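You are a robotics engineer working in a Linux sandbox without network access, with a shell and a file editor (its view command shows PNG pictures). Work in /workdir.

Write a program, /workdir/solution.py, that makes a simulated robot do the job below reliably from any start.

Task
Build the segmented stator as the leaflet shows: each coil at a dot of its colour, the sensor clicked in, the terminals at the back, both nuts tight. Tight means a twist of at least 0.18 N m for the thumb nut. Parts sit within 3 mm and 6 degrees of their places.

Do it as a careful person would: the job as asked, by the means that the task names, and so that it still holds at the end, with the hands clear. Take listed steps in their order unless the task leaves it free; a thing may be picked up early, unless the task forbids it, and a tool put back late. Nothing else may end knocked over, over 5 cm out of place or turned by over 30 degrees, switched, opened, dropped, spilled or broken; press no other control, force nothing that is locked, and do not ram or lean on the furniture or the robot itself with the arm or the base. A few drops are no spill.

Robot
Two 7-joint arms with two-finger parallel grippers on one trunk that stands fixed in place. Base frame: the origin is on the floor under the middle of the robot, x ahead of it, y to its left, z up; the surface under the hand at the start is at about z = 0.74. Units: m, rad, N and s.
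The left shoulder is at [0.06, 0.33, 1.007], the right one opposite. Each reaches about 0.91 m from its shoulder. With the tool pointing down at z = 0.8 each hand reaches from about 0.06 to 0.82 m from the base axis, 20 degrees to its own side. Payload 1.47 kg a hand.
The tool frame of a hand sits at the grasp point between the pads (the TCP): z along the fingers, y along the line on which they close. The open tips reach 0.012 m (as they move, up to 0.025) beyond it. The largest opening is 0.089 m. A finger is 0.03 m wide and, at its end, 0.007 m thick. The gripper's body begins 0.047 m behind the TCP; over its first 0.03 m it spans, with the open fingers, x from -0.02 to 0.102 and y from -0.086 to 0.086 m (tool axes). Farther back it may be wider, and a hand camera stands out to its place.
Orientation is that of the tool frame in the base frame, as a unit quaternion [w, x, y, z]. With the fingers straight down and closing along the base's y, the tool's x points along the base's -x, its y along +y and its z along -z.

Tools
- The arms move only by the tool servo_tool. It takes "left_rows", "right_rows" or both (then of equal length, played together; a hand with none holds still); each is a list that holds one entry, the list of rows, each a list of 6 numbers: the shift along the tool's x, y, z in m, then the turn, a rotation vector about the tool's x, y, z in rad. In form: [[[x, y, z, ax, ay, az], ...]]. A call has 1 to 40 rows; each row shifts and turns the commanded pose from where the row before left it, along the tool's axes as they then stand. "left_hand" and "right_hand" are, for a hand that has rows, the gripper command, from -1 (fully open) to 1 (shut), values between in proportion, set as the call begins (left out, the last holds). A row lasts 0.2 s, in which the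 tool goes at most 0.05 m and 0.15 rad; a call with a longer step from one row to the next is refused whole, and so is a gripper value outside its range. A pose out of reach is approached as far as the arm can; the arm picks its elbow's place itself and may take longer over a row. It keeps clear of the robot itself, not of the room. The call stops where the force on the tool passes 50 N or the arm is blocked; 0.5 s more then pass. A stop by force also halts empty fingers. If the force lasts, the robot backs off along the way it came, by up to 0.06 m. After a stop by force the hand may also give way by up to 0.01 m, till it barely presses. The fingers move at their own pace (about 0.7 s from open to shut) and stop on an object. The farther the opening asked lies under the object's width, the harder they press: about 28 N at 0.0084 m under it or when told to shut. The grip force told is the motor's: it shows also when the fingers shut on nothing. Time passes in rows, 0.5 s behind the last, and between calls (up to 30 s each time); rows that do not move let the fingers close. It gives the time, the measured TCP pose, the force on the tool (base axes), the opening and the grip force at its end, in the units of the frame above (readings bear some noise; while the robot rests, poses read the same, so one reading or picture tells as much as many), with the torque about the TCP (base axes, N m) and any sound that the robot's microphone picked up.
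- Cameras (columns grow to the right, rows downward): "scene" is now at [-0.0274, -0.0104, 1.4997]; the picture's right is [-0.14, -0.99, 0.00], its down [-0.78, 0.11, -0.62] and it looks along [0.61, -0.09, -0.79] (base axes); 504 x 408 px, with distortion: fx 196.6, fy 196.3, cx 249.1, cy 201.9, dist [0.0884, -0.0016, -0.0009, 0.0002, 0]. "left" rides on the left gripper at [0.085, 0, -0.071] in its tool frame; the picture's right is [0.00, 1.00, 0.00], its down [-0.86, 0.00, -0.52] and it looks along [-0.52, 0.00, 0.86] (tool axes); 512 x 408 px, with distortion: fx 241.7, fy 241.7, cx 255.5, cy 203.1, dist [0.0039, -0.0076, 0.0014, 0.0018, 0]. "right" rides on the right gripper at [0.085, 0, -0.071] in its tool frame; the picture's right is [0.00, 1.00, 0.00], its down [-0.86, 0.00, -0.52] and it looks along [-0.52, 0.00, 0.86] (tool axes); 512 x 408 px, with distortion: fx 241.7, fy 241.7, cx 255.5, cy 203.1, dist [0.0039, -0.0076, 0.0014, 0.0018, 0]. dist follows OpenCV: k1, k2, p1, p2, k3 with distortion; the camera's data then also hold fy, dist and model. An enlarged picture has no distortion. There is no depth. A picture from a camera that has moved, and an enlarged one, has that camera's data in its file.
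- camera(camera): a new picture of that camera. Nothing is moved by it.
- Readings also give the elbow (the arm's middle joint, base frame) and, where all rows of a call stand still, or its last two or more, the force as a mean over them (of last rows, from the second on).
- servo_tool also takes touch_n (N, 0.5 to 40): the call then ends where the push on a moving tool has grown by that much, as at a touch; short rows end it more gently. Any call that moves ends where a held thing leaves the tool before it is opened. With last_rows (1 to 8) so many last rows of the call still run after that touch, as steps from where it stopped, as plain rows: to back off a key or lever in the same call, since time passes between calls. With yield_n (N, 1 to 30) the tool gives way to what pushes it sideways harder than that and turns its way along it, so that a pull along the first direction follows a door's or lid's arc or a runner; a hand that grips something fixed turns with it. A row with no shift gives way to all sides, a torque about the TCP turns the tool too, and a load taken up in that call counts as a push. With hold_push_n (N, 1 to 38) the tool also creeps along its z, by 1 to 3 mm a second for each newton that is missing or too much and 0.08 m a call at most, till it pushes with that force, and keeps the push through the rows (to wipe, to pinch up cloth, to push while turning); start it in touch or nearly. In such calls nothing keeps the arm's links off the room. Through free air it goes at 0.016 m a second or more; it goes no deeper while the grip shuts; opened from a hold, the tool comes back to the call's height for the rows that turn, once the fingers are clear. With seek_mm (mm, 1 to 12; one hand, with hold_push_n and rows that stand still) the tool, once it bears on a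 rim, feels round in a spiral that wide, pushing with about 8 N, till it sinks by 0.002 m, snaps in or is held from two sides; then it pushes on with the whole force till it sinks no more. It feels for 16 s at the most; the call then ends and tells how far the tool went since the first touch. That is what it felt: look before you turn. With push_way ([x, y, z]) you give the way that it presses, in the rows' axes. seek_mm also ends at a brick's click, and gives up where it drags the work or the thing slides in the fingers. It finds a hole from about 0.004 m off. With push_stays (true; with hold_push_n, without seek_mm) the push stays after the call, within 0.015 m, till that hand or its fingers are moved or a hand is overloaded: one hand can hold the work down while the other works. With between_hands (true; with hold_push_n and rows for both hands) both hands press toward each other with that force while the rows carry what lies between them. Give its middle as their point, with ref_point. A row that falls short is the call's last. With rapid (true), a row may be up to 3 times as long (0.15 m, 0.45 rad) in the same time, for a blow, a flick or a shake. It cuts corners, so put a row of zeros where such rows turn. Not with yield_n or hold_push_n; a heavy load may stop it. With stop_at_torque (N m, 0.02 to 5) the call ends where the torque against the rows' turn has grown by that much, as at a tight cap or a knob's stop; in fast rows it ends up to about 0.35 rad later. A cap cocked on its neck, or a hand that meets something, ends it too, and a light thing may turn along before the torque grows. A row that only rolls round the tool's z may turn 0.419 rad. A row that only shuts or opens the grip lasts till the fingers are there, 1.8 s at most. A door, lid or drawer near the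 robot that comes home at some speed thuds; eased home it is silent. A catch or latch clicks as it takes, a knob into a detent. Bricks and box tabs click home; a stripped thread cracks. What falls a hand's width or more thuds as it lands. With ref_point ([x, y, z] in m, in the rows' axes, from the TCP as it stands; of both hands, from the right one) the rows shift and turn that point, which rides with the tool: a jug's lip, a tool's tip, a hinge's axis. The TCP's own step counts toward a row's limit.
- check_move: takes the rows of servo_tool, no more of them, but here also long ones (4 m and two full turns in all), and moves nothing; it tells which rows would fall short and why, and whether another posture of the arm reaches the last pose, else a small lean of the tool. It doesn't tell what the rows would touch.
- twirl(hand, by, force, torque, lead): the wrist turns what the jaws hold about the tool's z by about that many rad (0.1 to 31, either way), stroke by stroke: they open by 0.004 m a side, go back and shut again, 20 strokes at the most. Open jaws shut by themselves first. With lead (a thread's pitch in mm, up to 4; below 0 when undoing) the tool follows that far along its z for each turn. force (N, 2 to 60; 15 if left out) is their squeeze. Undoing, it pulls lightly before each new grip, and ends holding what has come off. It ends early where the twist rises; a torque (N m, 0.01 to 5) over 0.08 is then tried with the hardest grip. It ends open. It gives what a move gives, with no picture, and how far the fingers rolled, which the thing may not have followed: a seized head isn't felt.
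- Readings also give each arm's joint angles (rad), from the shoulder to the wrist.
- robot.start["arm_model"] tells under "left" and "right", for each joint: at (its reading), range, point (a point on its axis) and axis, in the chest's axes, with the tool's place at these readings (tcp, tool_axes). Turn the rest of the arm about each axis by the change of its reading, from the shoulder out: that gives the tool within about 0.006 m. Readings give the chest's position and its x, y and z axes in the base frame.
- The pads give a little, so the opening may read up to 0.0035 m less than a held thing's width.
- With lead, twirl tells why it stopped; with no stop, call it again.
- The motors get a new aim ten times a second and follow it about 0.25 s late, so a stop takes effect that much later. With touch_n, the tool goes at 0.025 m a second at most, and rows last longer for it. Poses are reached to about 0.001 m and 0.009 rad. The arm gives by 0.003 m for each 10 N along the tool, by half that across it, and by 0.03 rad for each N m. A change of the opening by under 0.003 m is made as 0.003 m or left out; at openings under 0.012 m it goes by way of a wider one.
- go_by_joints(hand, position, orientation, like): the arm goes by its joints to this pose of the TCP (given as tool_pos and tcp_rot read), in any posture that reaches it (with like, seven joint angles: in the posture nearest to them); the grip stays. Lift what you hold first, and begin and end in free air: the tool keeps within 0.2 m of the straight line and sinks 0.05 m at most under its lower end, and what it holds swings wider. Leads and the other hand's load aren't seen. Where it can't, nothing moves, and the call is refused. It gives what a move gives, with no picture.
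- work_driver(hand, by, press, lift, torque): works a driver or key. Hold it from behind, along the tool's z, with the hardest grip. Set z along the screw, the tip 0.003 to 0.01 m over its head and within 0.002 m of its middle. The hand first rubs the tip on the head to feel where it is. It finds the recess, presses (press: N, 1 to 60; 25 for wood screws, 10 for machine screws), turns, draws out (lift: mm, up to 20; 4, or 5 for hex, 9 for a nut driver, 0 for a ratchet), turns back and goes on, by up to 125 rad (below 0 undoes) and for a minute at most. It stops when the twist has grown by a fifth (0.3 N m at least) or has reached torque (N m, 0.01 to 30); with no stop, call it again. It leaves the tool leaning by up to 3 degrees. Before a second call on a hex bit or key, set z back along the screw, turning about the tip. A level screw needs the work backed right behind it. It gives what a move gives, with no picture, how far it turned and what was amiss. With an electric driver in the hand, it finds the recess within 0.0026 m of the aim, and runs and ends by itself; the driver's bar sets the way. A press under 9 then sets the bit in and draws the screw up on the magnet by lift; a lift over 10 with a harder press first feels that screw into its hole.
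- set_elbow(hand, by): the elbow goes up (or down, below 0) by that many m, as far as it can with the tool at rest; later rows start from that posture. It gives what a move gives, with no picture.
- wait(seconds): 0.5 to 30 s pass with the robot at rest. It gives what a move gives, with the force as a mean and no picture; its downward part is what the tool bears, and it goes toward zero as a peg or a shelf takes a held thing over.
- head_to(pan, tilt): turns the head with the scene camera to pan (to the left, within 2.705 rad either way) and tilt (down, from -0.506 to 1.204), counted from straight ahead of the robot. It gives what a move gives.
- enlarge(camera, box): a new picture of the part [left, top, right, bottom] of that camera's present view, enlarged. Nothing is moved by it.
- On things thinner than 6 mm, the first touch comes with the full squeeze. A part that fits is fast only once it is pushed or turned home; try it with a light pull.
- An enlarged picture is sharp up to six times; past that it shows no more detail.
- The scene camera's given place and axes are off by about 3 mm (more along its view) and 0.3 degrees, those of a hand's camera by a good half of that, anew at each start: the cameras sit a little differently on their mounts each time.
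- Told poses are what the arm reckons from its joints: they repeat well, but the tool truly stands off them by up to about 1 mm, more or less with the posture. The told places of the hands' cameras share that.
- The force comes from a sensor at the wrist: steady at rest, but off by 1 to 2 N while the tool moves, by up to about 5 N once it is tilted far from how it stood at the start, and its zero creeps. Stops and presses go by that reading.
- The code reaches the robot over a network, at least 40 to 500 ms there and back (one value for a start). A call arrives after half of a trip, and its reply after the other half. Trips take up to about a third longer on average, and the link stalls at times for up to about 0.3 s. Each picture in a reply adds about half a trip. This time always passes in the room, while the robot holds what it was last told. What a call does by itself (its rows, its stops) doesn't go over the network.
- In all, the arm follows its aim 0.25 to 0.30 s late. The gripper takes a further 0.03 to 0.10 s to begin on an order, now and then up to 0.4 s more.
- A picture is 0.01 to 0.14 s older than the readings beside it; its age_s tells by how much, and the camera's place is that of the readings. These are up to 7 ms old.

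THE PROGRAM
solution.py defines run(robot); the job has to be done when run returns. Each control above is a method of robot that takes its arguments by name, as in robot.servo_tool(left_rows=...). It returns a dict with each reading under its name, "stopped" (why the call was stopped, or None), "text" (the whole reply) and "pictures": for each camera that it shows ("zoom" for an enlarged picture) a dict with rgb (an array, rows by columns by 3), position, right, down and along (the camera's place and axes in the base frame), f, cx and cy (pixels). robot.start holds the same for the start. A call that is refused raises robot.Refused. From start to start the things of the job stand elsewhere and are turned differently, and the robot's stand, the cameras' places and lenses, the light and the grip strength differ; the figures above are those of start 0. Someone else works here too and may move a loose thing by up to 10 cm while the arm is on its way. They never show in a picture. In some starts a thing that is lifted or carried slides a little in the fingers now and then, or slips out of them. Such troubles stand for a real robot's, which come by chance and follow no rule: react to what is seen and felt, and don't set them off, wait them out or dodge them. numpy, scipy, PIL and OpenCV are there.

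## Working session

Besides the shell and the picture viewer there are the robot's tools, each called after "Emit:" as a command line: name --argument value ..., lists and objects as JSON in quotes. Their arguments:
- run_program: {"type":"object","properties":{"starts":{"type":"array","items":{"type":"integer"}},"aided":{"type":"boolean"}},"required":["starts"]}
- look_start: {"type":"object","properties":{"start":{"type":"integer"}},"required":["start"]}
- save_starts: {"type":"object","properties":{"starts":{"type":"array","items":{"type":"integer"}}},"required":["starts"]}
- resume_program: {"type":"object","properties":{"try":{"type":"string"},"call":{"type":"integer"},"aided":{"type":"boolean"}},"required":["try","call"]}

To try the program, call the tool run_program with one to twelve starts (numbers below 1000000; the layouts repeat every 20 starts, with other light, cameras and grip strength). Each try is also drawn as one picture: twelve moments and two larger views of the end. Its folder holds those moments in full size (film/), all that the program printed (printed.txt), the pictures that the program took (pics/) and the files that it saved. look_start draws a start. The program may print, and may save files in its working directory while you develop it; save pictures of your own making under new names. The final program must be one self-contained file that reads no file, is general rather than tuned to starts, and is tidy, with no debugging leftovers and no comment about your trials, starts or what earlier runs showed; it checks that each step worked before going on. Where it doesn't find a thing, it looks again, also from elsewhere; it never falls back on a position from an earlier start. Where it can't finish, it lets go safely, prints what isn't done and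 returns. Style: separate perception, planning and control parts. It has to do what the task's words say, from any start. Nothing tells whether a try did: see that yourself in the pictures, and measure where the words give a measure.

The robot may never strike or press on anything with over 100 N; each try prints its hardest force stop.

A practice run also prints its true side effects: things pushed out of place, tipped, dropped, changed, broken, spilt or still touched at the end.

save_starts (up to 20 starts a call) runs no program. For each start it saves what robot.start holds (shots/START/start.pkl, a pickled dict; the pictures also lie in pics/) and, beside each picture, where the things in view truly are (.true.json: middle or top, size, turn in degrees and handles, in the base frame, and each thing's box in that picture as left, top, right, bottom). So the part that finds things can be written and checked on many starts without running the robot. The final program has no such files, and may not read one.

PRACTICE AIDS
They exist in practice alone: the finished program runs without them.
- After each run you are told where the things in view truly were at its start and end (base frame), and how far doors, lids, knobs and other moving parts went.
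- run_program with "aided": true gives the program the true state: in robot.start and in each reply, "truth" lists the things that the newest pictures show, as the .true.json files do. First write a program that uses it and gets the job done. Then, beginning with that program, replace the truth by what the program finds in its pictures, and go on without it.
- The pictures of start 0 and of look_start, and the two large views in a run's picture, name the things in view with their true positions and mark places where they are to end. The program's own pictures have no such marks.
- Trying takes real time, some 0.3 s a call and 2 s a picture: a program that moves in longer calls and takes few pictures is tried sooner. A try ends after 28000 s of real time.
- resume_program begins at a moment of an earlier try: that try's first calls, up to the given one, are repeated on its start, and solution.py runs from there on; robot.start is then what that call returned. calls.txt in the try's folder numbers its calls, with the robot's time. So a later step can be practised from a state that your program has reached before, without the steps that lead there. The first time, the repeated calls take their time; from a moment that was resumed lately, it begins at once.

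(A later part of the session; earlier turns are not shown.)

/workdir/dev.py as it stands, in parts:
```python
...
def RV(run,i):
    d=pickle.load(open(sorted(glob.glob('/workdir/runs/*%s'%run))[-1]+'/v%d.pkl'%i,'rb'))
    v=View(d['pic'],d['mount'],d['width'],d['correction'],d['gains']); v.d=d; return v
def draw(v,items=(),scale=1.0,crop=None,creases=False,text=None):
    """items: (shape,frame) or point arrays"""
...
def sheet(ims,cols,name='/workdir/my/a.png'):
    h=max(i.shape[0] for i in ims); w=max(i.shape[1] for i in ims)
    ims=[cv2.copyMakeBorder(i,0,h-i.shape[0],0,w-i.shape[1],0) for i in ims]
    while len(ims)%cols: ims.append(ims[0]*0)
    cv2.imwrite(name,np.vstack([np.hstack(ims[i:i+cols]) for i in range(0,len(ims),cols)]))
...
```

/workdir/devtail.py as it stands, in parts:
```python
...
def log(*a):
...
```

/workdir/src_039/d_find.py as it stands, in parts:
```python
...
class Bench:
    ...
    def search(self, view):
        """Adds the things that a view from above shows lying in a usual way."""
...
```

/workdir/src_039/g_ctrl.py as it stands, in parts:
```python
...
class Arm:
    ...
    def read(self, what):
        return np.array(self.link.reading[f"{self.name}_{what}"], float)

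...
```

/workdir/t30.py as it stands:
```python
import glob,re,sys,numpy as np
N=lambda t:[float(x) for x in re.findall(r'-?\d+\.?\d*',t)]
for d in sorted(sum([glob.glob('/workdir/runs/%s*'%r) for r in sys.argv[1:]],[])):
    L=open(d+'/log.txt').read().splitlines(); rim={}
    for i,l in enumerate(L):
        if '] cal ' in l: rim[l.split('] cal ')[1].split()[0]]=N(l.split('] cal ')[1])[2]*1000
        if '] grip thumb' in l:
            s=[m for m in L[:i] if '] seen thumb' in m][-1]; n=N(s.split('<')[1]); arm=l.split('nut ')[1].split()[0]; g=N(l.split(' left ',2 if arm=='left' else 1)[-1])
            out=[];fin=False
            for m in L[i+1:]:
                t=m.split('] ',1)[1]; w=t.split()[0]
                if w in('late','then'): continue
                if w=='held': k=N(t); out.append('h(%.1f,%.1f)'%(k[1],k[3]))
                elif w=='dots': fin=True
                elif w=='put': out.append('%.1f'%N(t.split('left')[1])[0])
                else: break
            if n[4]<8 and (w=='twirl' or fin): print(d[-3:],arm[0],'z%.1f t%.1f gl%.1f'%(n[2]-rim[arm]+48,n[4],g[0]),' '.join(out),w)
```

```bash
cd /workdir; python sm.py 039 | grep -v "heard: \['snap'\]\|nuts:" | awk '/start618/{s=1;next} /^==/{s=0} !s' | cut -c1-170; python t30.py 039 | awk '{print $6,$7,$8,$9}' | tr '\n' ';'; sed -n 262,372p src/b_shapes.py
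```

```text
== 039_start610 [1765 c685 v128] nut 5
   blue_coil_in_slot_9 puts 2
   black_ring puts 2
   [880 c430 v74] yellow_ring TROUBLE the fingers met something 2 mm over their place at the yellow ring
   [899 c439 v76] yellow_ring TROUBLE the fingers met something 1 mm over their place at the yellow ring
   [918 c448 v78] yellow_ring TROUBLE the fingers met something 1 mm over their place at the yellow ring
   [983 c477 v84] blue_ring TROUBLE the fingers met something 7 mm over their place at the blue ring
   [1002 c485 v86] blue_ring TROUBLE the fingers met something 8 mm over their place at the blue ring
   [1033 c499 v89] blue_ring held 0.98 [3.49, -0.9, 1.55, -0.69, -0.03, 3.66, 19.2]
   blue_ring puts 3
   [1122 c545 v97] grey_ring found grey ring <[591.2, -218.6, 884.0] y154.3 t72.8> 0.27
   [1174 c557 v101] grey_ring found grey ring <[635.2, -241.2, 815.1] y-34.7 t10.9> 0.26
   [1174 c557 v101] grey_ring found grey ring <[667.4, -239.0, 790.8] y-116.7 t80.0> 0.33
   [1224 c569 v105] grey_ring found grey ring <[764.0, 84.6, 759.4] y-174.5 t0.3> 0.8691
   [1254 c578 v107] grey_ring TROUBLE the fingers met something 4 mm over their place at the grey ring
   [1290 c592 v110] grey_ring held 0.8073 [-3.96, -0.69, -4.74, 7.35, -0.26, -4.65, 18.9]
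   grey_ring puts 2
   left_thumb_nut puts 7
== 039_start611 [1411 c532 v96] nut 52
== 039_start612 [1287 c532 v97] nut 52
   sensor puts 2
== 039_start613 [1164 c519 v94] nut 53
== 039_start614 [1415 c623 v115] nut 5
   [220 c117 v28] red_coil_in_slot_5 held 0.8071 [-1.59, 0.32, 1.44, 0.46, 3.66, -0.22, 24.1]
   [262 c141 v31] red_coil_in_slot_10 held 0.7343 [-2.75, 0.26, 2.39, -0.2, 4.52, -0.39, 24.1]
   [492 c285 v51] blue_coil_in_slot_3 TROUBLE the blue coil has left the fingers
   [527 c311 v59] blue_coil_in_slot_3 found blue coil <[419.5, 48.0, 770.4] y-0.0 t0.0> 0.8830 [0.4271, 0.0472, 0.7924]
   sensor puts 2
   [865 c499 v90] blue_ring held 0.91 [0.18, -0.17, 1.86, -0.19, 0.76, 2.56, 20.5]
   blue_ring puts 5
   [1113 c562 v103] right_thumb_nut held 0.42 [-0.02, 0.33, -0.01, 0.42, -0.35, -0.0, 25.2]
   right_thumb_nut puts 3
== 039_start615 [1270 c546 v97] nut 52
   [666 c364 v61] sensor press 1.26 [-0.1, 0.1, 3.4] []
   [672 c367 v61] sensor press 1.56 [-0.3, -0.3, 2.6] []
   [672 c367 v61] sensor TROUBLE the sensor does not click in
   sensor puts 3
== 039_start616 [1703 c721 v145] nut 5
   [258 c135 v30] red_coil_in_slot_10 TROUBLE the red coil has left the fingers
   [300 c160 v38] red_coil_in_slot_10 found red coil <[568.4, 150.3, 751.8] y-18.9 t90.0> 0.68 [0.5883, 0.142, 0.7601]
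   [338 c166 v40] red_coil_in_slot_10 seen red coil <[568.1, 149.8, 751.7] y-19.3 t89.6> 0.58 [-0.34, -0.42, -0.45]
   red_coil_in_slot_10 puts 8
   [801 c412 v74] sensor TROUBLE the fingers closed to 0 mm at the sensor
   [810 c418 v76] sensor seen sensor <[359.2, -64.0, 747.0] y103.5 t90.0> 0.00 [2.0, -2.9, 0.0]
   [810 c418 v76] sensor TROUBLE the sensor is no longer where it was seen
   [849 c443 v84] sensor found sensor <[371.6, -22.4, 747.0] y-101.0 t90.2> 0.94 [0.3732, -0.0211, 0.7481]
   [997 c522 v98] yellow_ring held 0.92 [-0.37, 0.48, 0.66, 0.06, -0.83, 3.38, 20.5]
   yellow_ring puts 2
   [1262 c602 v114] right_thumb_nut TROUBLE the thumb nut has left the fingers
   [1302 c628 v122] right_thumb_nut found thumb nut <[536.1, -202.6, 745.0] y-102.6 t179.7> 0.92 [0.5366, -0.2029, 0.7479]
   [1343 c637 v124] right_thumb_nut TROUBLE the fingers met something 10 mm over their place at the thumb nut
   [1410 c660 v129] right_thumb_nut seen thumb nut <[476.5, -66.4, 754.7] y-33.3 t79.7> 0.20 [1.54, -6.43, 1.03]
   [1410 c660 v129] right_thumb_nut TROUBLE the thumb nut is no longer where it was seen
   [1452 c685 v137] right_thumb_nut found thumb nut <[478.7, -75.6, 751.0] y66.0 t0.5> 1.00 [0.479, -0.076, 0.7499]
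   right_thumb_nut puts 2
== 039_start617 [1320 c527 v94] nut 52
== 039_start619 [1341 c610 v122] nut 5
   [504 c298 v62] blue_coil_in_slot_2 found blue coil <[535.4, 226.4, 770.8] y-4.0 t0.1> 0.8820 [0.5444, 0.2173, 0.7472]
   [584 c334 v68] blue_coil_in_slot_3 held 0.8056 [0.13, -0.07, 2.35, 0.27, -0.59, 0.07, 24.1]
   [901 c523 v99] left_thumb_nut TROUBLE the fingers closed to 0 mm at the thumb nut
   [909 c529 v101] left_thumb_nut seen thumb nut <[374.3, -28.0, 752.3] y-153.0 t0.9> 0.00 [-5.0, -0.1, 0.0]
   [909 c529 v101] left_thumb_nut TROUBLE the thumb nut is no longer where it was seen
   [947 c554 v109] left_thumb_nut found thumb nut <[369.8, 48.0, 752.1] y-175.8 t0.3> 1.00 [0.3713, 0.0421, 0.7472]
h(-0.6,-0.6) 4.9 4.7 4.4;h(0.1,0.1) 1.5 twirl ;h(-0.3,-0.2) 0.2 twirl ;h(0.4,0.3) 0.8 twirl ;h(0.1,0.0) 1.5 twirl ;h(-0.1,-0.1) 1.1 twirl ;h(0.1,0.1) 0.9 twirl ;h(0.2,0.2) 1.4 twirl ;h(-0.5,-0.5) 1.8 twirl ;h(0.7,0.6) 1.4 twirl ;h(-0.4,-0.4) 0.4 twirl ;h(-1.2,-1.0) 0.9 twirl ;h(0.3,0.2) 1.3 twirl ;h(0.4,0.3) 1.1 twirl ;h(0.3,0.3) 1.5 twirl ;h(0.4,0.3) 1.2 twirl ;        across, side = heading(-flank * twist * DEG), flank * heading((90 - flank * twist) * DEG)
        for lean, height in itertools.product((45, 55, 35, 20, 70, 90, 110, 125, 135, 160), (4, 15, -8)):
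            way = leaning(side, lean * DEG)
            cost = 5 + abs(lean % 90 - 45) / 30 * (lean != 90) + abs(height - 2) / 15 + (depth < 3)
            grasps += pinch(cornered((height * UP - depth * side) * MM, way, -side), way, across, COIL_LENGTH, cost, False, 1.5 * MM)
    for angle, depth, aside in itertools.product(all_round(15 * DEG) + 7.5 * DEG, (7, 2, -2.5), (0, 5, -5)):
        way = heading(angle)
        grasps += pinch((depth * way + aside * np.cross(UP, way)) * MM, way, UP, 2 * COIL_HALF, 6 + (7 - depth) / 6 + abs(aside) / 8, False)
    for way, tips, width in ((X, 10.5, 26), (X, 4, 20.5), (X, -3, 16), (-X, -2, 26)):
        for lean, height in itertools.product((90, 70, 110), (0, 10, -10)):
            tilted = leaning(-way, lean * DEG)
            corner = (tips * X + height * UP) * MM
            grasps += pinch(cornered(corner, tilted, way), tilted, Y, width * MM, 10 + abs(lean - 90) / 10 + abs(height) / 10, False)
    return grasps


def ring_grasps(colour):
    grasps = []
    width = RING_OUTER - np.sqrt(RING_INNER ** 2 - (15 * MM) ** 2)
    for angle in all_round(15 * DEG):
        out, along = heading(angle), heading(angle + np.pi / 2)
        if np.abs(wrap(angle - lug_angles(colour))).min() > 29 * DEG:
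            middle = (RING_OUTER - width / 2) * out
            for depth in (5.0, 4.2):
                grasps += pinch(middle - depth * MM * UP, -UP, out, width, 5.0 - depth, spare=(depth - 3.3) * MM)
            for side, lean in itertools.product((along, -along), (25, 50)):
                way = leaning(side, lean * DEG)
                grasps += pinch(cornered(middle + 4 * MM * side - 11 * MM * UP, way, -UP), way, out, width - MM, 6 + lean / 25, False)
    return grasps


def nut_grasps():
    """From the top to fit it, leaning to stand it up or turn it over, and for want of room off its middle, by its faces or its hub."""
    grasps, width = [], 2 * NUT_RADIUS
    for angle, depth in itertools.product(all_round(30 * DEG)[:6], (4, 0)):
        grasps += pinch(-depth * MM * UP, -UP, heading(angle), width, (4 - depth) / 4)
    for angle in all_round(30 * DEG):
        side, across = heading(angle), heading(angle + np.pi / 2)
        for lean, aside in itertools.product((0, 20, 45, 90, 180), (0, 11)):
            way = leaning(side, lean * DEG)
            grasps += pinch(3 * MM * way + aside * MM * np.cross(way, across), way, across, width, 6 + lean / 60 + aside / 6, False)
        for lean, cost in ((110, 8), (120, 9)):
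            way = leaning(side, lean * DEG)
            grasps += pinch(cornered((3.6 * UP - 2.5 * side) * MM, way, UP), way, across, width, cost, False, 1.5 * MM)
        grasps += pinch(7.5 * MM * side, -side, UP, 2 * NUT_HALF, 10, False, 1.5 * MM)
        for aside in (0, 11):
            grasps += pinch(aside * MM * side - (NUT_HALF + MM) * UP, UP, across, 2 * NUT_HUB, 11, False, 1.5 * MM)
    return grasps


def sensor_grasps():
    """From the top to fit it, from the pin's end if it stands on its head, and from the side that is up if it lies."""
    grasps = []
    for angle, lean in itertools.product(all_round(30 * DEG), (135, 180)):
        way = leaning(heading(angle), lean * DEG)
        grasps += pinch(-2 * MM * UP, way, heading(angle + np.pi / 2), 2 * SENSOR_RADIUS, 9, False)
    for angle in all_round(30 * DEG)[:6]:
        grasps += pinch(-2 * MM * UP, -UP, heading(angle), 2 * SENSOR_RADIUS)
    for lean, along, depth in itertools.product((45, 55, 35, 90, 135), (2, -3, 7, -8, 12), (5.4, 3.5)):
        way = leaning(X, lean * DEG)
        corner = np.array([-depth, 0, along]) * MM
        tips = corner if lean == 90 else cornered(corner, way, -X)
        cost = 1 + abs(lean - 45) / 15 + abs(along - 2) / 5 + (5.4 - depth) / 2
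        grasps += pinch(tips, way, Y, 2 * SENSOR_RADIUS, cost, lean < 60 and abs(along - 2) < 6)
    for along in (19, -19):
        grasps += pinch(np.array([-5.4, 0, along]) * MM, -X, Y, 2 * SENSOR_RADIUS, 9, False)
    return grasps + pinch(np.array([-5.0, 0, -28]) * MM, -X, Y, 4 * MM, 10, False)


@dataclass(eq=False)
class Kind:
    """A sort of part.

    `rests` are the turns in which it can lie, from the handiest one on, and
    `heart` is the middle of its paint.
    """
    name: str
    paint: str
    shape: Shape
    grasps: list
    rests: list
    count: int = 1
    heart: tuple = (0, 0, 0)
    round: bool = False
    hollow: bool = False

    @cached_property
    def size(self):
        return norm(self.shape.points, axis=1).max()

    def resting(self, rest, place, yaw):
        """Its pose on a level surface at a place."""
        return level(np.asarray(place) - self.shape.lowest(rest) * UP, yaw) @ rest


def make_kinds():
    on_side = [spin(x=side * np.pi / 2) @ spin(z=side * 16.3 * DEG) for side in (1, -1)] + [spin(y=np.pi / 2)]
    coil, grasps = coil_shape(), coil_grasps()
    coils = {colour: Kind(f"{colour} coil", colour, coil, grasps, [np.eye(4)] + on_side, 4, (MM, 0, 23 * MM))
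             for colour in ("red", "yellow", "blue")}
    rings = {colour: Kind(f"{colour} ring", colour, ring_shape(colour), ring_grasps(colour), [np.eye(4)], hollow=True)
             for colour in RING_THICKNESS}
    sensor = Kind("sensor", "green", sensor_shape(), sensor_grasps(), [spin(y=-np.pi / 2), np.eye(4)], round=True)
    nut = Kind("thumb nut", "brass", nut_shape(), nut_grasps(), [spin(y=-a * DEG) for a in (0, 43, 65, 75, 90, 180)], 2, round=True)
    return coils, rings, sensor, nut


COILS, RINGS, SENSOR, NUT = make_kinds()
HOUSING, PIN = housing_shape(), Shape().solid(PIN_CORNERS, MM)
HOOP, EARS = hoop_shape(), with_ears(Shape(), (-5 * MM, -0.6 * MM))
POST = Shape().solid(lathe((POST_RADIUS, -POST_HEIGHT), (POST_RADIUS, 0), count=16), 2 * MM)
```

```bash
cd /workdir; python - <<'EOF'
from dev import *
ims=[]
for i in (99,105,111,112,114,115,116,118,119,123,129,145):
    v=RV('039_start618',i); ims.append(cv2.resize(draw(v,text=i),(400,320)))
sheet(ims,4)
EOF
sed -n 95,183p src/b_shapes.py
```

```text
STUD_RADIUS, STUD_TOP = 66 * MM, 52 * MM
SOCKET = np.array([-69.3, 0.0, 0.0]) * MM

# A coil's frame is in its middle, x toward its wide back.
COIL_HALF, COIL_LENGTH, COIL_RADIUS = 26 * MM, 24 * MM, 39.5 * MM

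# A ring's frame is in the middle of its top, with the ears on y.
RING_OUTER, RING_INNER = 55.8 * MM, 38.05 * MM
RING_THICKNESS = {"black": 5 * MM, "red": 5 * MM, "yellow": 5 * MM, "blue": 5 * MM, "grey": 6 * MM}
RING_TOPS = dict(zip(RING_THICKNESS, PLATE_TOP + 2 * COIL_HALF + np.cumsum(list(RING_THICKNESS.values()))))
TERMINALS = {"red": 30 * DEG, "yellow": 0.0, "blue": -30 * DEG}

# The frames of the nut and the sensor are in the middle of what is gripped, z up.
NUT_RADIUS, NUT_HALF, NUT_HUB, NUT_FOOT = 12.8 * MM, 5 * MM, 6.5 * MM, 11 * MM
THREAD_PITCH, THREAD_START = 1 * MM, STUD_TOP + NUT_FOOT - 4.2 * MM
SENSOR_RADIUS, SENSOR_HALF, SENSOR_TIP = 6.9 * MM, 10.75 * MM, 28 * MM
PIN_CORNERS = lathe((1.9 * MM, -SENSOR_TIP), (1.9 * MM, -SENSOR_HALF), count=12)
POST_RADIUS, POST_HEIGHT = 7 * MM, 24 * MM


def housing_shape():
    """The housing on its plate, and the leaflet's stand behind it."""
    shape = Shape()
    shape.add_points(lattice(np.arange(-86, 87, 4) * MM, np.arange(-86, 87, 4) * MM, [PLATE_TOP]))
    shape.add_points(lattice([190], np.arange(-160, 161, 6), np.arange(-48, 200, 6)) * MM)
    shape.add_points(lathe(*[(r * MM, 0) for r in (52, 56, 60)], *[(61 * MM, -z * MM) for z in range(4, 40, 4)], count=120))
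    shape.add_points(lathe(*[(r * MM, MANDREL_TOP) for r in range(3, 28, 4)], count=48))
    for angle in all_round(30 * DEG):
        ends = [radius * heading(angle + side * 15 * DEG)[:2] for radius in (54 * MM, 61 * MM) for side in (-1, 1)]
        shape.solid(prism(ends, PLATE_TOP, 0))
    shape.solid(lathe((8.7 * MM, PLATE_TOP), (8.7 * MM, 0), centre=SOCKET, count=16))
    for centre in ((0, STUD_RADIUS), (0, -STUD_RADIUS)):
        shape.solid(lathe((8 * MM, PLATE_TOP), (8 * MM, 0), centre=centre, count=16))
        shape.solid(lathe((3.2 * MM, 0), (3.2 * MM, STUD_TOP), centre=centre, count=12))
    for centre in lattice([-78 * MM, 78 * MM], [-78 * MM, 78 * MM]):
        shape.add_points(circle(4.5 * MM, PLATE_TOP + 4 * MM, 8, centre))
    return shape


def coil_shape():
    """Painted caps, flanges and a label round the bare shoe, yoke and winding."""
    shoe = mirrored((-12.0, 6.4), (-9.85, 6.85))
    shoe_end = mirrored((-11.2, 5.9), (-9.85, 6.1))
    yoke = mirrored((4.95, 11.7), (10.3, 13.1), (11.6, 6.5), (12.0, 0))
    yoke_end = mirrored((5.25, 10.9), (9.8, 12.3), (10.8, 6.3), (11.2, 0))
    shape = Shape()
    for wide, narrow in ((shoe, shoe_end), (yoke, yoke_end)):
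        shape.solid(np.vstack([prism(wide, 17.3, 25.2), prism(narrow, 26)]) * MM, 1.2 * MM, -UP)
        shape.solid(np.vstack([prism(wide, -19, -25.2), prism(narrow, -26)]) * MM, 1.2 * MM, UP)
        shape.solid(prism(wide, -19, 17.3) * MM)
    for flange in (mirrored((-9.85, 6.9), (-9.0, 7.2)), mirrored((4.05, 10.45), (4.95, 10.75))):
        shape.solid(prism(flange, -25.6, 25.6) * MM, 2 * MM)
    shape.solid(prism(mirrored((-6.5, 5.45), (1.5, 7.55)), 24.7, 25.2) * MM, 1.2 * MM)
    winding, winding_end = mirrored((-8.3, 6.2), (3.9, 9.2)), mirrored((-8.3, 3.5), (3.9, 5.5))
    return shape.solid(np.vstack([prism(winding, -20, 20), prism(winding_end, -24, 24)]) * MM)


def hoop_shape():
    """A ring without its ears."""
    return Shape().wall(circle(RING_OUTER, 0, 72), -5 * MM, 0).wall(circle(RING_INNER, 0, 60), -5 * MM, 0, inward=True)


def with_ears(shape, wall):
    for side in (-1, 1):
        centre = (0, side * STUD_RADIUS)
        shape.wall(circle(9.35 * MM, 0, 26, centre, side * np.pi / 2 - 2.0, side * np.pi / 2 + 2.0), *wall)
        shape.wall(circle(3.9 * MM, 0, 16, centre), *wall, inward=True)
    return shape


def lug_angles(colour):
    """Where a ring has its ears and its terminal."""
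    return np.sort([-90 * DEG, 90 * DEG] + ([TERMINALS[colour]] if colour in TERMINALS else []))


def ring_shape(colour):
    wall = (0.2 * MM - RING_THICKNESS[colour], -0.6 * MM)
    shape, lugs = Shape().wall(circle(RING_INNER, 0, 60), *wall, inward=True), lug_angles(colour)
    for start, end in zip(lugs, [*lugs[1:], lugs[0] + 2 * np.pi]):
        shape.wall(circle(RING_OUTER, 0, int((end - start) / 0.06), (0, 0), start + 0.19, end - 0.19), *wall)
    shape.add_points(lathe((43 * MM, 0), (49 * MM, 0), (RING_OUTER, 0), count=90))
    if colour in TERMINALS:
        centre = STUD_RADIUS * heading(TERMINALS[colour])
        shape.solid(lathe((7.2 * MM, wall[0]), (7.2 * MM, wall[1]), centre=centre, count=16))
        shape.solid(lathe((5.3 * MM, 0), (5.3 * MM, 13 * MM), centre=centre, count=16))
        shape.solid(lathe((3.5 * MM, 0), (3.5 * MM, 24 * MM), centre=centre, count=8))
    return with_ears(shape, wall)
```

View /workdir/my/a.png

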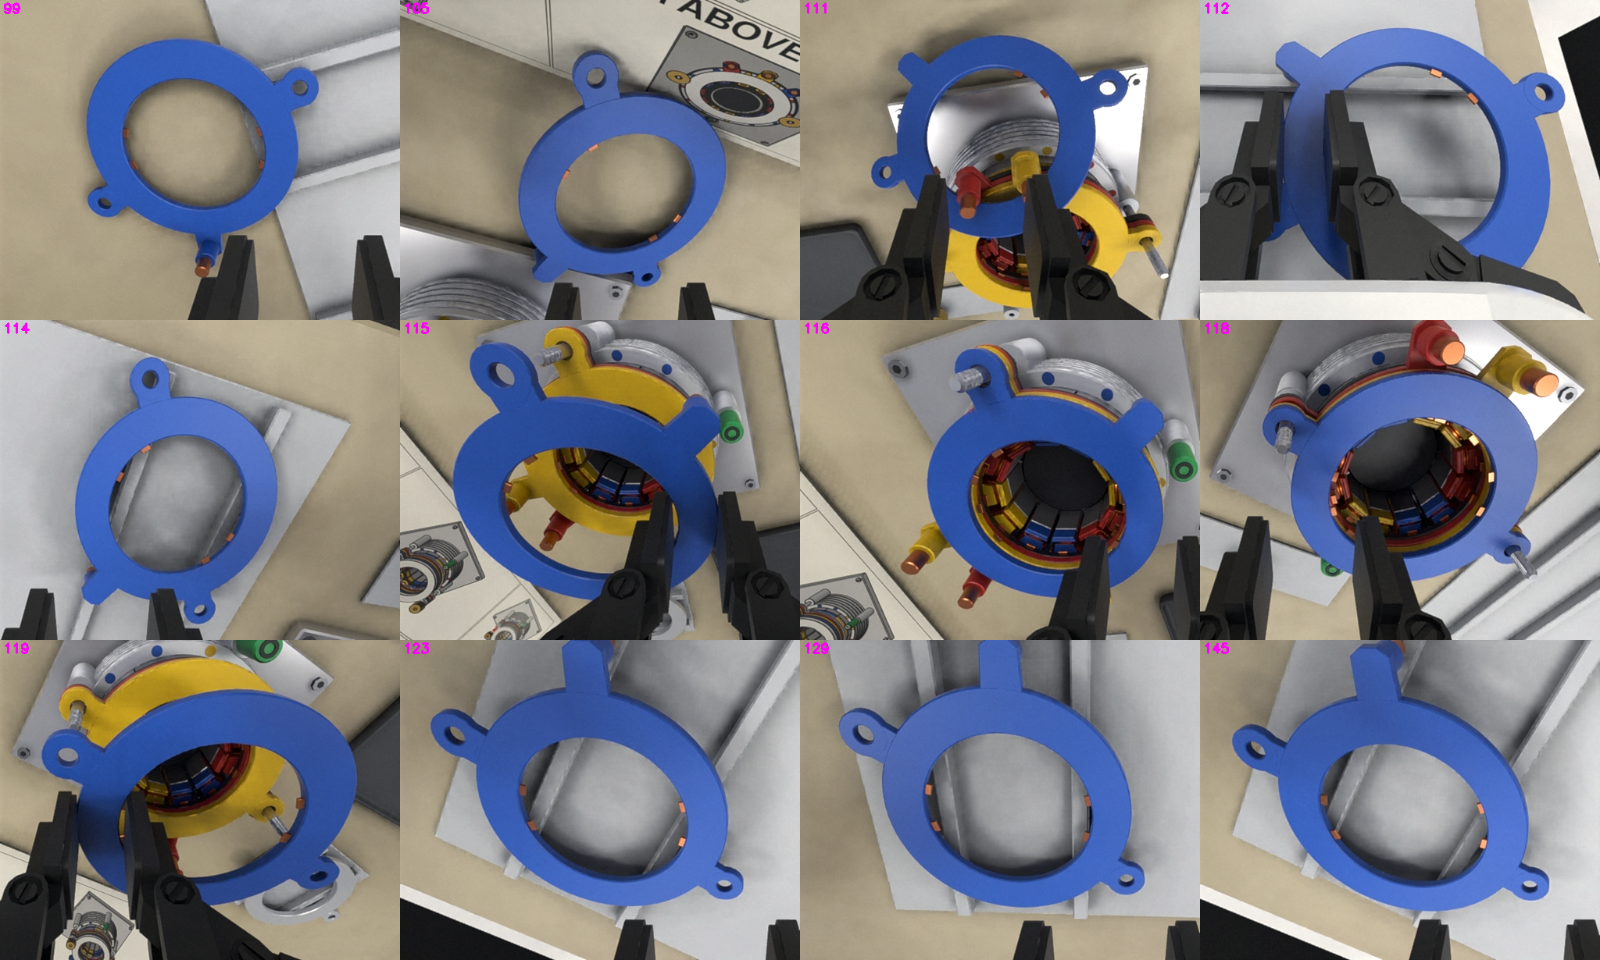

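```bash
cd /workdir; grep -E "\] (seen|held|seated) (black|grey|yellow|red) ring|\] held" runs/039_start613/log.txt | sed -n 14,30p | cut -c1-90; python - <<'EOF'
from dev import *
import re
L=open('/workdir/runs/039_start613/log.txt').read().splitlines()
ids=[]
for c in ('black','yellow','grey'):
    i=[k for k,l in enumerate(L) if '] grip %s ring'%c in l][-1]; ids.append(int(re.search(r'v(\d+)',L[i])[1])+1)
ims=[cv2.resize(draw(RV('039_start613',i),text=i),(640,512)) for i in ids]+[cv2.resize(draw(RV('039_start618',i),text=i),(640,512)) for i in (112,124,140)]
sheet(ims,3)
EOF
```

```text
[608 c367 v63] seen black ring <[329.5, -321.4, 759.5] y1.8 t0.7> 0.8766 [-0.57, 0.37, 0.3
[620 c375 v64] held 0.7953 [-0.06, 0.11, 0.39] [-0.44, -0.49, -0.19] 20.50 [0.76, 0.67, -0
[627 c380 v65] seated black ring 0.7143 <[0.6, -0.4, 0.4] y0.2 t0.5>
[640 c389 v67] seen red ring <[300.5, -514.7, 757.6] y-118.8 t9.6> 0.92 [0.15, 0.67, -0.23
[655 c398 v68] held 0.92 [0.1, -0.24, 0.14] [-0.42, -0.15, -0.19] 20.50 [-0.1, 0.19, 0.69,
[662 c403 v69] seated red ring 0.8640 <[0.6, -0.3, 0.2] y-0.1 t0.2>
[669 c409 v71] seen yellow ring <[576.9, -337.2, 754.2] y98.6 t8.0> 0.8871 [0.64, -0.88, 0
[686 c417 v72] held 0.94 [0.92, -0.49, -0.19] [0.23, -0.03, 1.13] 20.50 [-0.39, 0.48, 1.03
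[693 c422 v73] seated yellow ring 0.8793 <[0.3, -0.6, 0.1] y0.1 t0.1>
[722 c438 v76] held 0.91 [0.03, -0.72, 0.16] [0.08, -0.11, -0.46] 19.80 [-0.04, 0.14, 0.61
[734 c449 v79] seen grey ring <[579.9, 136.1, 759.4] y16.3 t0.3> 0.8006 [-0.26, -0.12, 0.5
[747 c457 v80] held 0.8681 [-0.62, 0.16, 0.11] [0.03, -0.05, 0.57] 20.50 [0.59, 0.15, -0.0
[753 c462 v81] seated grey ring 0.8063 <[0.5, -0.6, -0.7] y-0.0 t0.4>
[777 c476 v84] held 0.8202 [0.08, -0.16, 0.07] [0.15, -0.32, -0.0] 25.60 [0.76, 0.26, -0.1
[931 c497 v89] held 0.8182 [0.17, -0.17, 0.16] [0.06, -0.06, 0.0] 25.60 [0.53, 0.08, -0.2,
```

View /workdir/my/a.png

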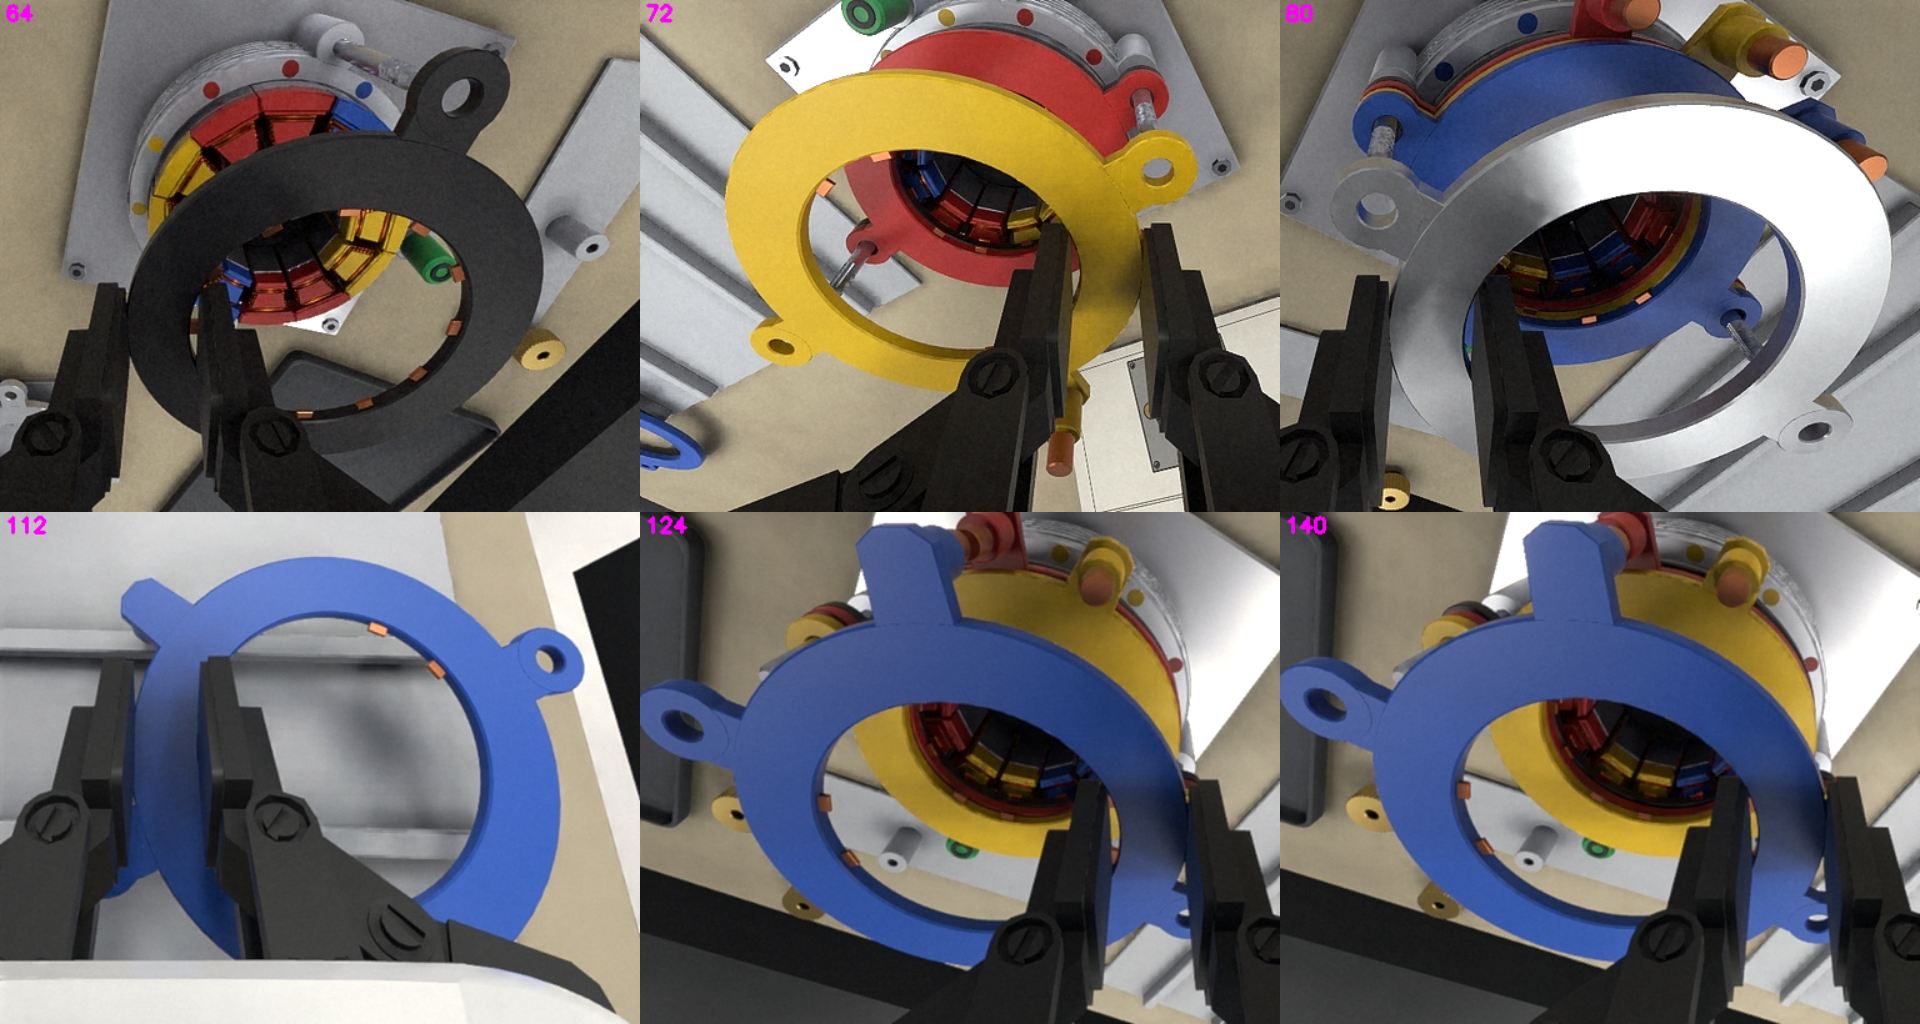

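```bash
cd /workdir; cat src/e_kin.py; sed -n 190,250p src/b_shapes.py
```

```text
# =============================================================================
# Planning: reach, room for the hand, grasps and places to put things down
# =============================================================================

class Kinematics:
    """One arm's joints, from the model that the robot gives at the start; `barred` are poses that it did not get to."""

    def __init__(self, start, name):
        model = start["arm_model"][name]
        chest = pose(start["chest position"], np.array(start["chest axes"], float).T)
        self.rest = np.array(model["at"])
        self.low, self.high = np.array(model["range"]).T
        self.points = carry(chest, model["point"])
        self.axes = unit(np.array(model["axis"]) @ chest[:3, :3].T)
        axes = Rotation.from_matrix(np.array(model["tool_axes"]).T).as_matrix()
        self.tool = chest @ pose(model["tcp"], axes)
        self.shoulder = self.points[0]
        self.other_shoulder = carry(chest, start["arm_model"]["left" if name == "right" else "right"]["point"][0])
        self.solved, self.barred = {}, []

    def chain(self, joints):
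        """The tool's pose, and each joint's point and axis."""
        frame, points, axes = np.eye(4), [], []
        for point, axis, change in zip(self.points, self.axes, joints - self.rest):
            points.append(carry(frame, point))
            axes.append(frame[:3, :3] @ axis)
            turn = cv2.Rodrigues(axis * change)[0]
            frame = frame @ pose(point - turn @ point, turn)
        return frame @ self.tool, np.array(points), np.array(axes)

    def solve(self, target):
        """Joints for a pose with the elbow up, or None if it is out of reach."""
        key = np.rint(target * 1e4).astype(int).tobytes()
        if key not in self.solved:
            self.solved[key] = self.iterate(target)
        return self.solved[key]

    def iterate(self, target):
        offset = target[:3, 3] - 0.2 * target[:3, 2] - self.shoulder
        if norm(offset) > 0.78:
            return None
        azimuth = np.arctan2(offset[1], offset[0]) * self.axes[0, 2]
        joints = np.array([azimuth, 0.2, 0.0, 1.9, 0.0, 1.0, 0.0])
        roll = (inv(self.chain(joints)[0]) @ target)
        joints[6] = yaw_of(roll) * np.sign(self.axes[6] @ self.tool[:3, 2])
        free = [0, 1, 3, 4, 5, 6]
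        for _ in range(40):
            tool, points, axes = self.chain(joints)
            error = np.r_[target[:3, 3] - tool[:3, 3], 0.3 * turn_of(target @ inv(tool))]
            if norm(error) < 2e-4:
                break
            jacobian = np.c_[np.cross(axes, tool[:3, 3] - points), 0.3 * axes].T[:, free]
            step = np.linalg.solve(jacobian.T @ jacobian + 2e-5 * np.eye(6), jacobian.T @ error)
            joints[free] += step * min(1.0, 0.5 / np.abs(step).max())
        else:
            return None
        joints[6] = wrap(joints[6])
        return joints if self.leeway(joints) > 0.03 else None

    def leeway(self, joints):
        """How far the joints are from their stops, and the elbow from being stretched."""
        return min((joints - self.low).min(), ((self.high - joints) * (1, 1, 1, 2.5, 1, 1, 1)).min(), (joints[3] - 0.3) / 3)

    def stretched(self, target):
        return norm(target[:3, 3] - 0.3 * target[:3, 2] - self.shoulder) > 0.715

    def keeps_clear(self, target):
        """Whether the hand and the wrist at a pose keep off the two arms' columns and off the poses that are barred."""
        hand, wrist = carry(target, hand_shape(0.06).corners * (1, 1, 0.7))[:, :2], carry(target, -0.25 * UP)[:2]
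        return (norm(hand - self.other_shoulder[:2], axis=1).min() > 0.135 and norm(wrist - self.other_shoulder[:2]) > 0.2
                and norm(hand - self.shoulder[:2], axis=1).min() > 0.09
                and not any(apart(target, each) < 0.03 and norm(target[:3, :3] - each[:3, :3]) < 0.35 for each in self.barred))

    def reaches(self, *targets, leeway=0.15):
        return all(self.keeps_clear(each) and self.solve(each) is not None and self.leeway(self.solve(each)) > leeway for each in targets)

    @staticmethod
    def nearest_yaws(tool):
        """Yaws for a hand that points down, from that of a pose outward."""
        yaw = np.arctan2(-tool[0, 1], tool[1, 1])
        return yaw + np.array(sorted(np.arange(-150, 181, 30), key=abs)) * DEG

    def way_between(self, start, end, roll=0.0):
        """Poses along a swing of the joints between two poses, at an evenly changing height; the wrist starts near a roll."""
        first, last = self.solve(start), self.solve(end)
        if first is None or last is None:
            return [end]
        first = np.r_[first[:6], roll + wrap(first[6] - roll)]
        length = max(norm(end[:3, 3] - start[:3, 3]) / 0.032, np.abs(last - first)[[0, 4, 5, 6]].max() / 0.12)
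        count = int(length) + 2
        steps = np.minimum(1, np.minimum(np.arange(1, count + 1), np.arange(count, 0, -1)) / 2)
        poses = []
        for share in (np.cumsum(steps) / steps.sum())[:-1]:
            frame = self.chain(first + share * (last - first))[0]
            frame[2, 3] = start[2, 3] + share * (end[2, 3] - start[2, 3])
            poses.append(frame)
        return poses + [end]
def sensor_shape():
    radius, half = SENSOR_RADIUS, SENSOR_HALF
    body = lathe((radius - MM, -half), (radius, MM - half), (radius, half - MM), (radius - MM, half))
    return Shape().solid(body, 1.2 * MM).solid(PIN_CORNERS)


def finger_reach(width):
    """How far the finger tips stand beyond the TCP at an opening."""
    return np.sqrt((55 * MM) ** 2 - (width / 2 - 9 * MM) ** 2) - 29.85 * MM


@dataclass
class HandShape:
    """The hand in the tool frame; its last solid is the camera."""
    corners: np.ndarray
    points: np.ndarray
    solids: list


@lru_cache(maxsize=None)
def hand_shape(width):
    half, tip = width / 2 / MM, finger_reach(width) / MM
    finger = [lattice((-15, 15), (half, half + 7), (tip - 43, tip)),
              lattice((-8, 8), (half + 7, half + 13.5), (tip - 50, tip - 6)),
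              lattice((-15, 15), (half + 3, half + 19), (tip - 72, tip - 39)),
              np.vstack([lattice((-10, 10), (half + 7, half + 19), (tip - 42,)),
                         lattice((-10, 10), (half + 7, min(half + 54, 87)), (tip - 66, tip - 80))])]
    body = [np.vstack([lattice((-24, 24), (-54, 54), (-47,)), lattice((-38, 38), (-56, 56), (-150,))]),
            lattice((-45, 45), (-45, 45), (-340, -150)),
            lattice((64, 104), (-19, 19), (-125, -66))]
    parts = [corners * (1, side, 1) * MM for corners in finger for side in (1, -1)] + [corners * MM for corners in body]
    points = np.vstack([np.linspace(corners[:, None], corners, 5).reshape(-1, 3) for corners in parts])
    return HandShape(np.vstack(parts), points, [planes_of(corners) for corners in parts])


@dataclass(eq=False)
class Grasp:
    """The tool's pose in a thing's frame, the width there and its cost.

    `fitting` tells whether the thing can be fitted in this grasp, and `spare`
    how far short of their place the fingers may stop and still hold it.
    """
    tool: np.ndarray
    width: float
    cost: float
    fitting: bool
    spare: float


def pinch(tips, way, across, width, cost=0.0, fitting=True, spare=2.8 * MM):
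    """Both grasps that bring the middle of the finger tips to a point."""
    way = unit(np.asarray(way, float))
    tool = pose(np.asarray(tips) - way * finger_reach(width), np.c_[np.cross(across, way), across, way])
    return [Grasp(tool @ spin(z=roll), width, cost, fitting, spare) for roll in (0, np.pi)]


def leaning(side, angle):
    """The way of a hand that comes from a thing's top and leans toward a side."""
    return -np.cos(angle) * UP - np.sin(angle) * np.asarray(side, float)
```

```bash
cd /workdir && ls && wc -l src/*.py && cat build.sh && cat ed.py && diff -r src src_039 && echo same
```

```text
base0.py
build.sh
cal1.py
data
dev.py
devtail.py
dimfit.py
e1.py
ed.py
explore2.py
explore3.py
explore4.py
hs.sh
kin_test.py
lastv.py
meas.py
mont.py
my
off.py
pics
reach0.py
runs
shots
sm.py
solution.py
src
src_021
src_022
src_026
src_029
src_030
src_036
src_038
src_039
src_old
start0
t1.py
t10.py
t11.py
t12.py
t13.py
t14.py
t15.py
t16.py
t17.py
t18.py
t19.py
t2.py
t20.py
t21.py
t22.py
t23.py
t24.py
t25.py
t26.py
t27.py
t28.py
t29.py
t3.py
t30.py
t31.py
t32.py
t33.py
t34.py
t4.py
t5.py
t6.py
t7.py
t8.py
t9.py
vv.py
x1.py
x2.py
x_drop.py
x_lay.py
x_many.py
x_now.py
x_nut.py
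x_probe.py
   111 src/a_head.py
   372 src/b_shapes.py
   233 src/c_view.py
   508 src/d_find.py
    99 src/e_kin.py
   331 src/f_plan.py
   172 src/g_ctrl.py
   586 src/h_job.py
  2412 total
#!/bin/bash
# ./build.sh [extra.py]  -> dev build ; ./build.sh final -> clean build
cd /workdir
if [ "$1" = final ]; then cat src/*.py | grep -vE '^\s*(for .*: )?log\(' > solution.py; else cat src/*.py devtail.py $1 > solution.py; fi
python -c "
import time;t=time.time();exec(open('/workdir/solution.py').read());print('ok',round(time.time()-t,1),'s',len(open('/workdir/solution.py').readlines()),'lines')"
A,B,C,D,E,F,G,H=['/workdir/src/'+n+'.py' for n in 'a_head b_shapes c_view d_find e_kin f_plan g_ctrl h_job'.split()]
def sub(path, old, new):
    s=open(path).read()
    assert s.count(old)==1, (s.count(old), path, old)
    open(path,'w').write(s.replace(old,new))
def block(path,start,end,new):
    s=open(path).read(); assert s.count(start)==1,(s.count(start),start)
    i=s.index(start); j=s.index(end,i+1) if end else len(s); open(path,'w').write(s[:i]+new+s[j:])
same
```

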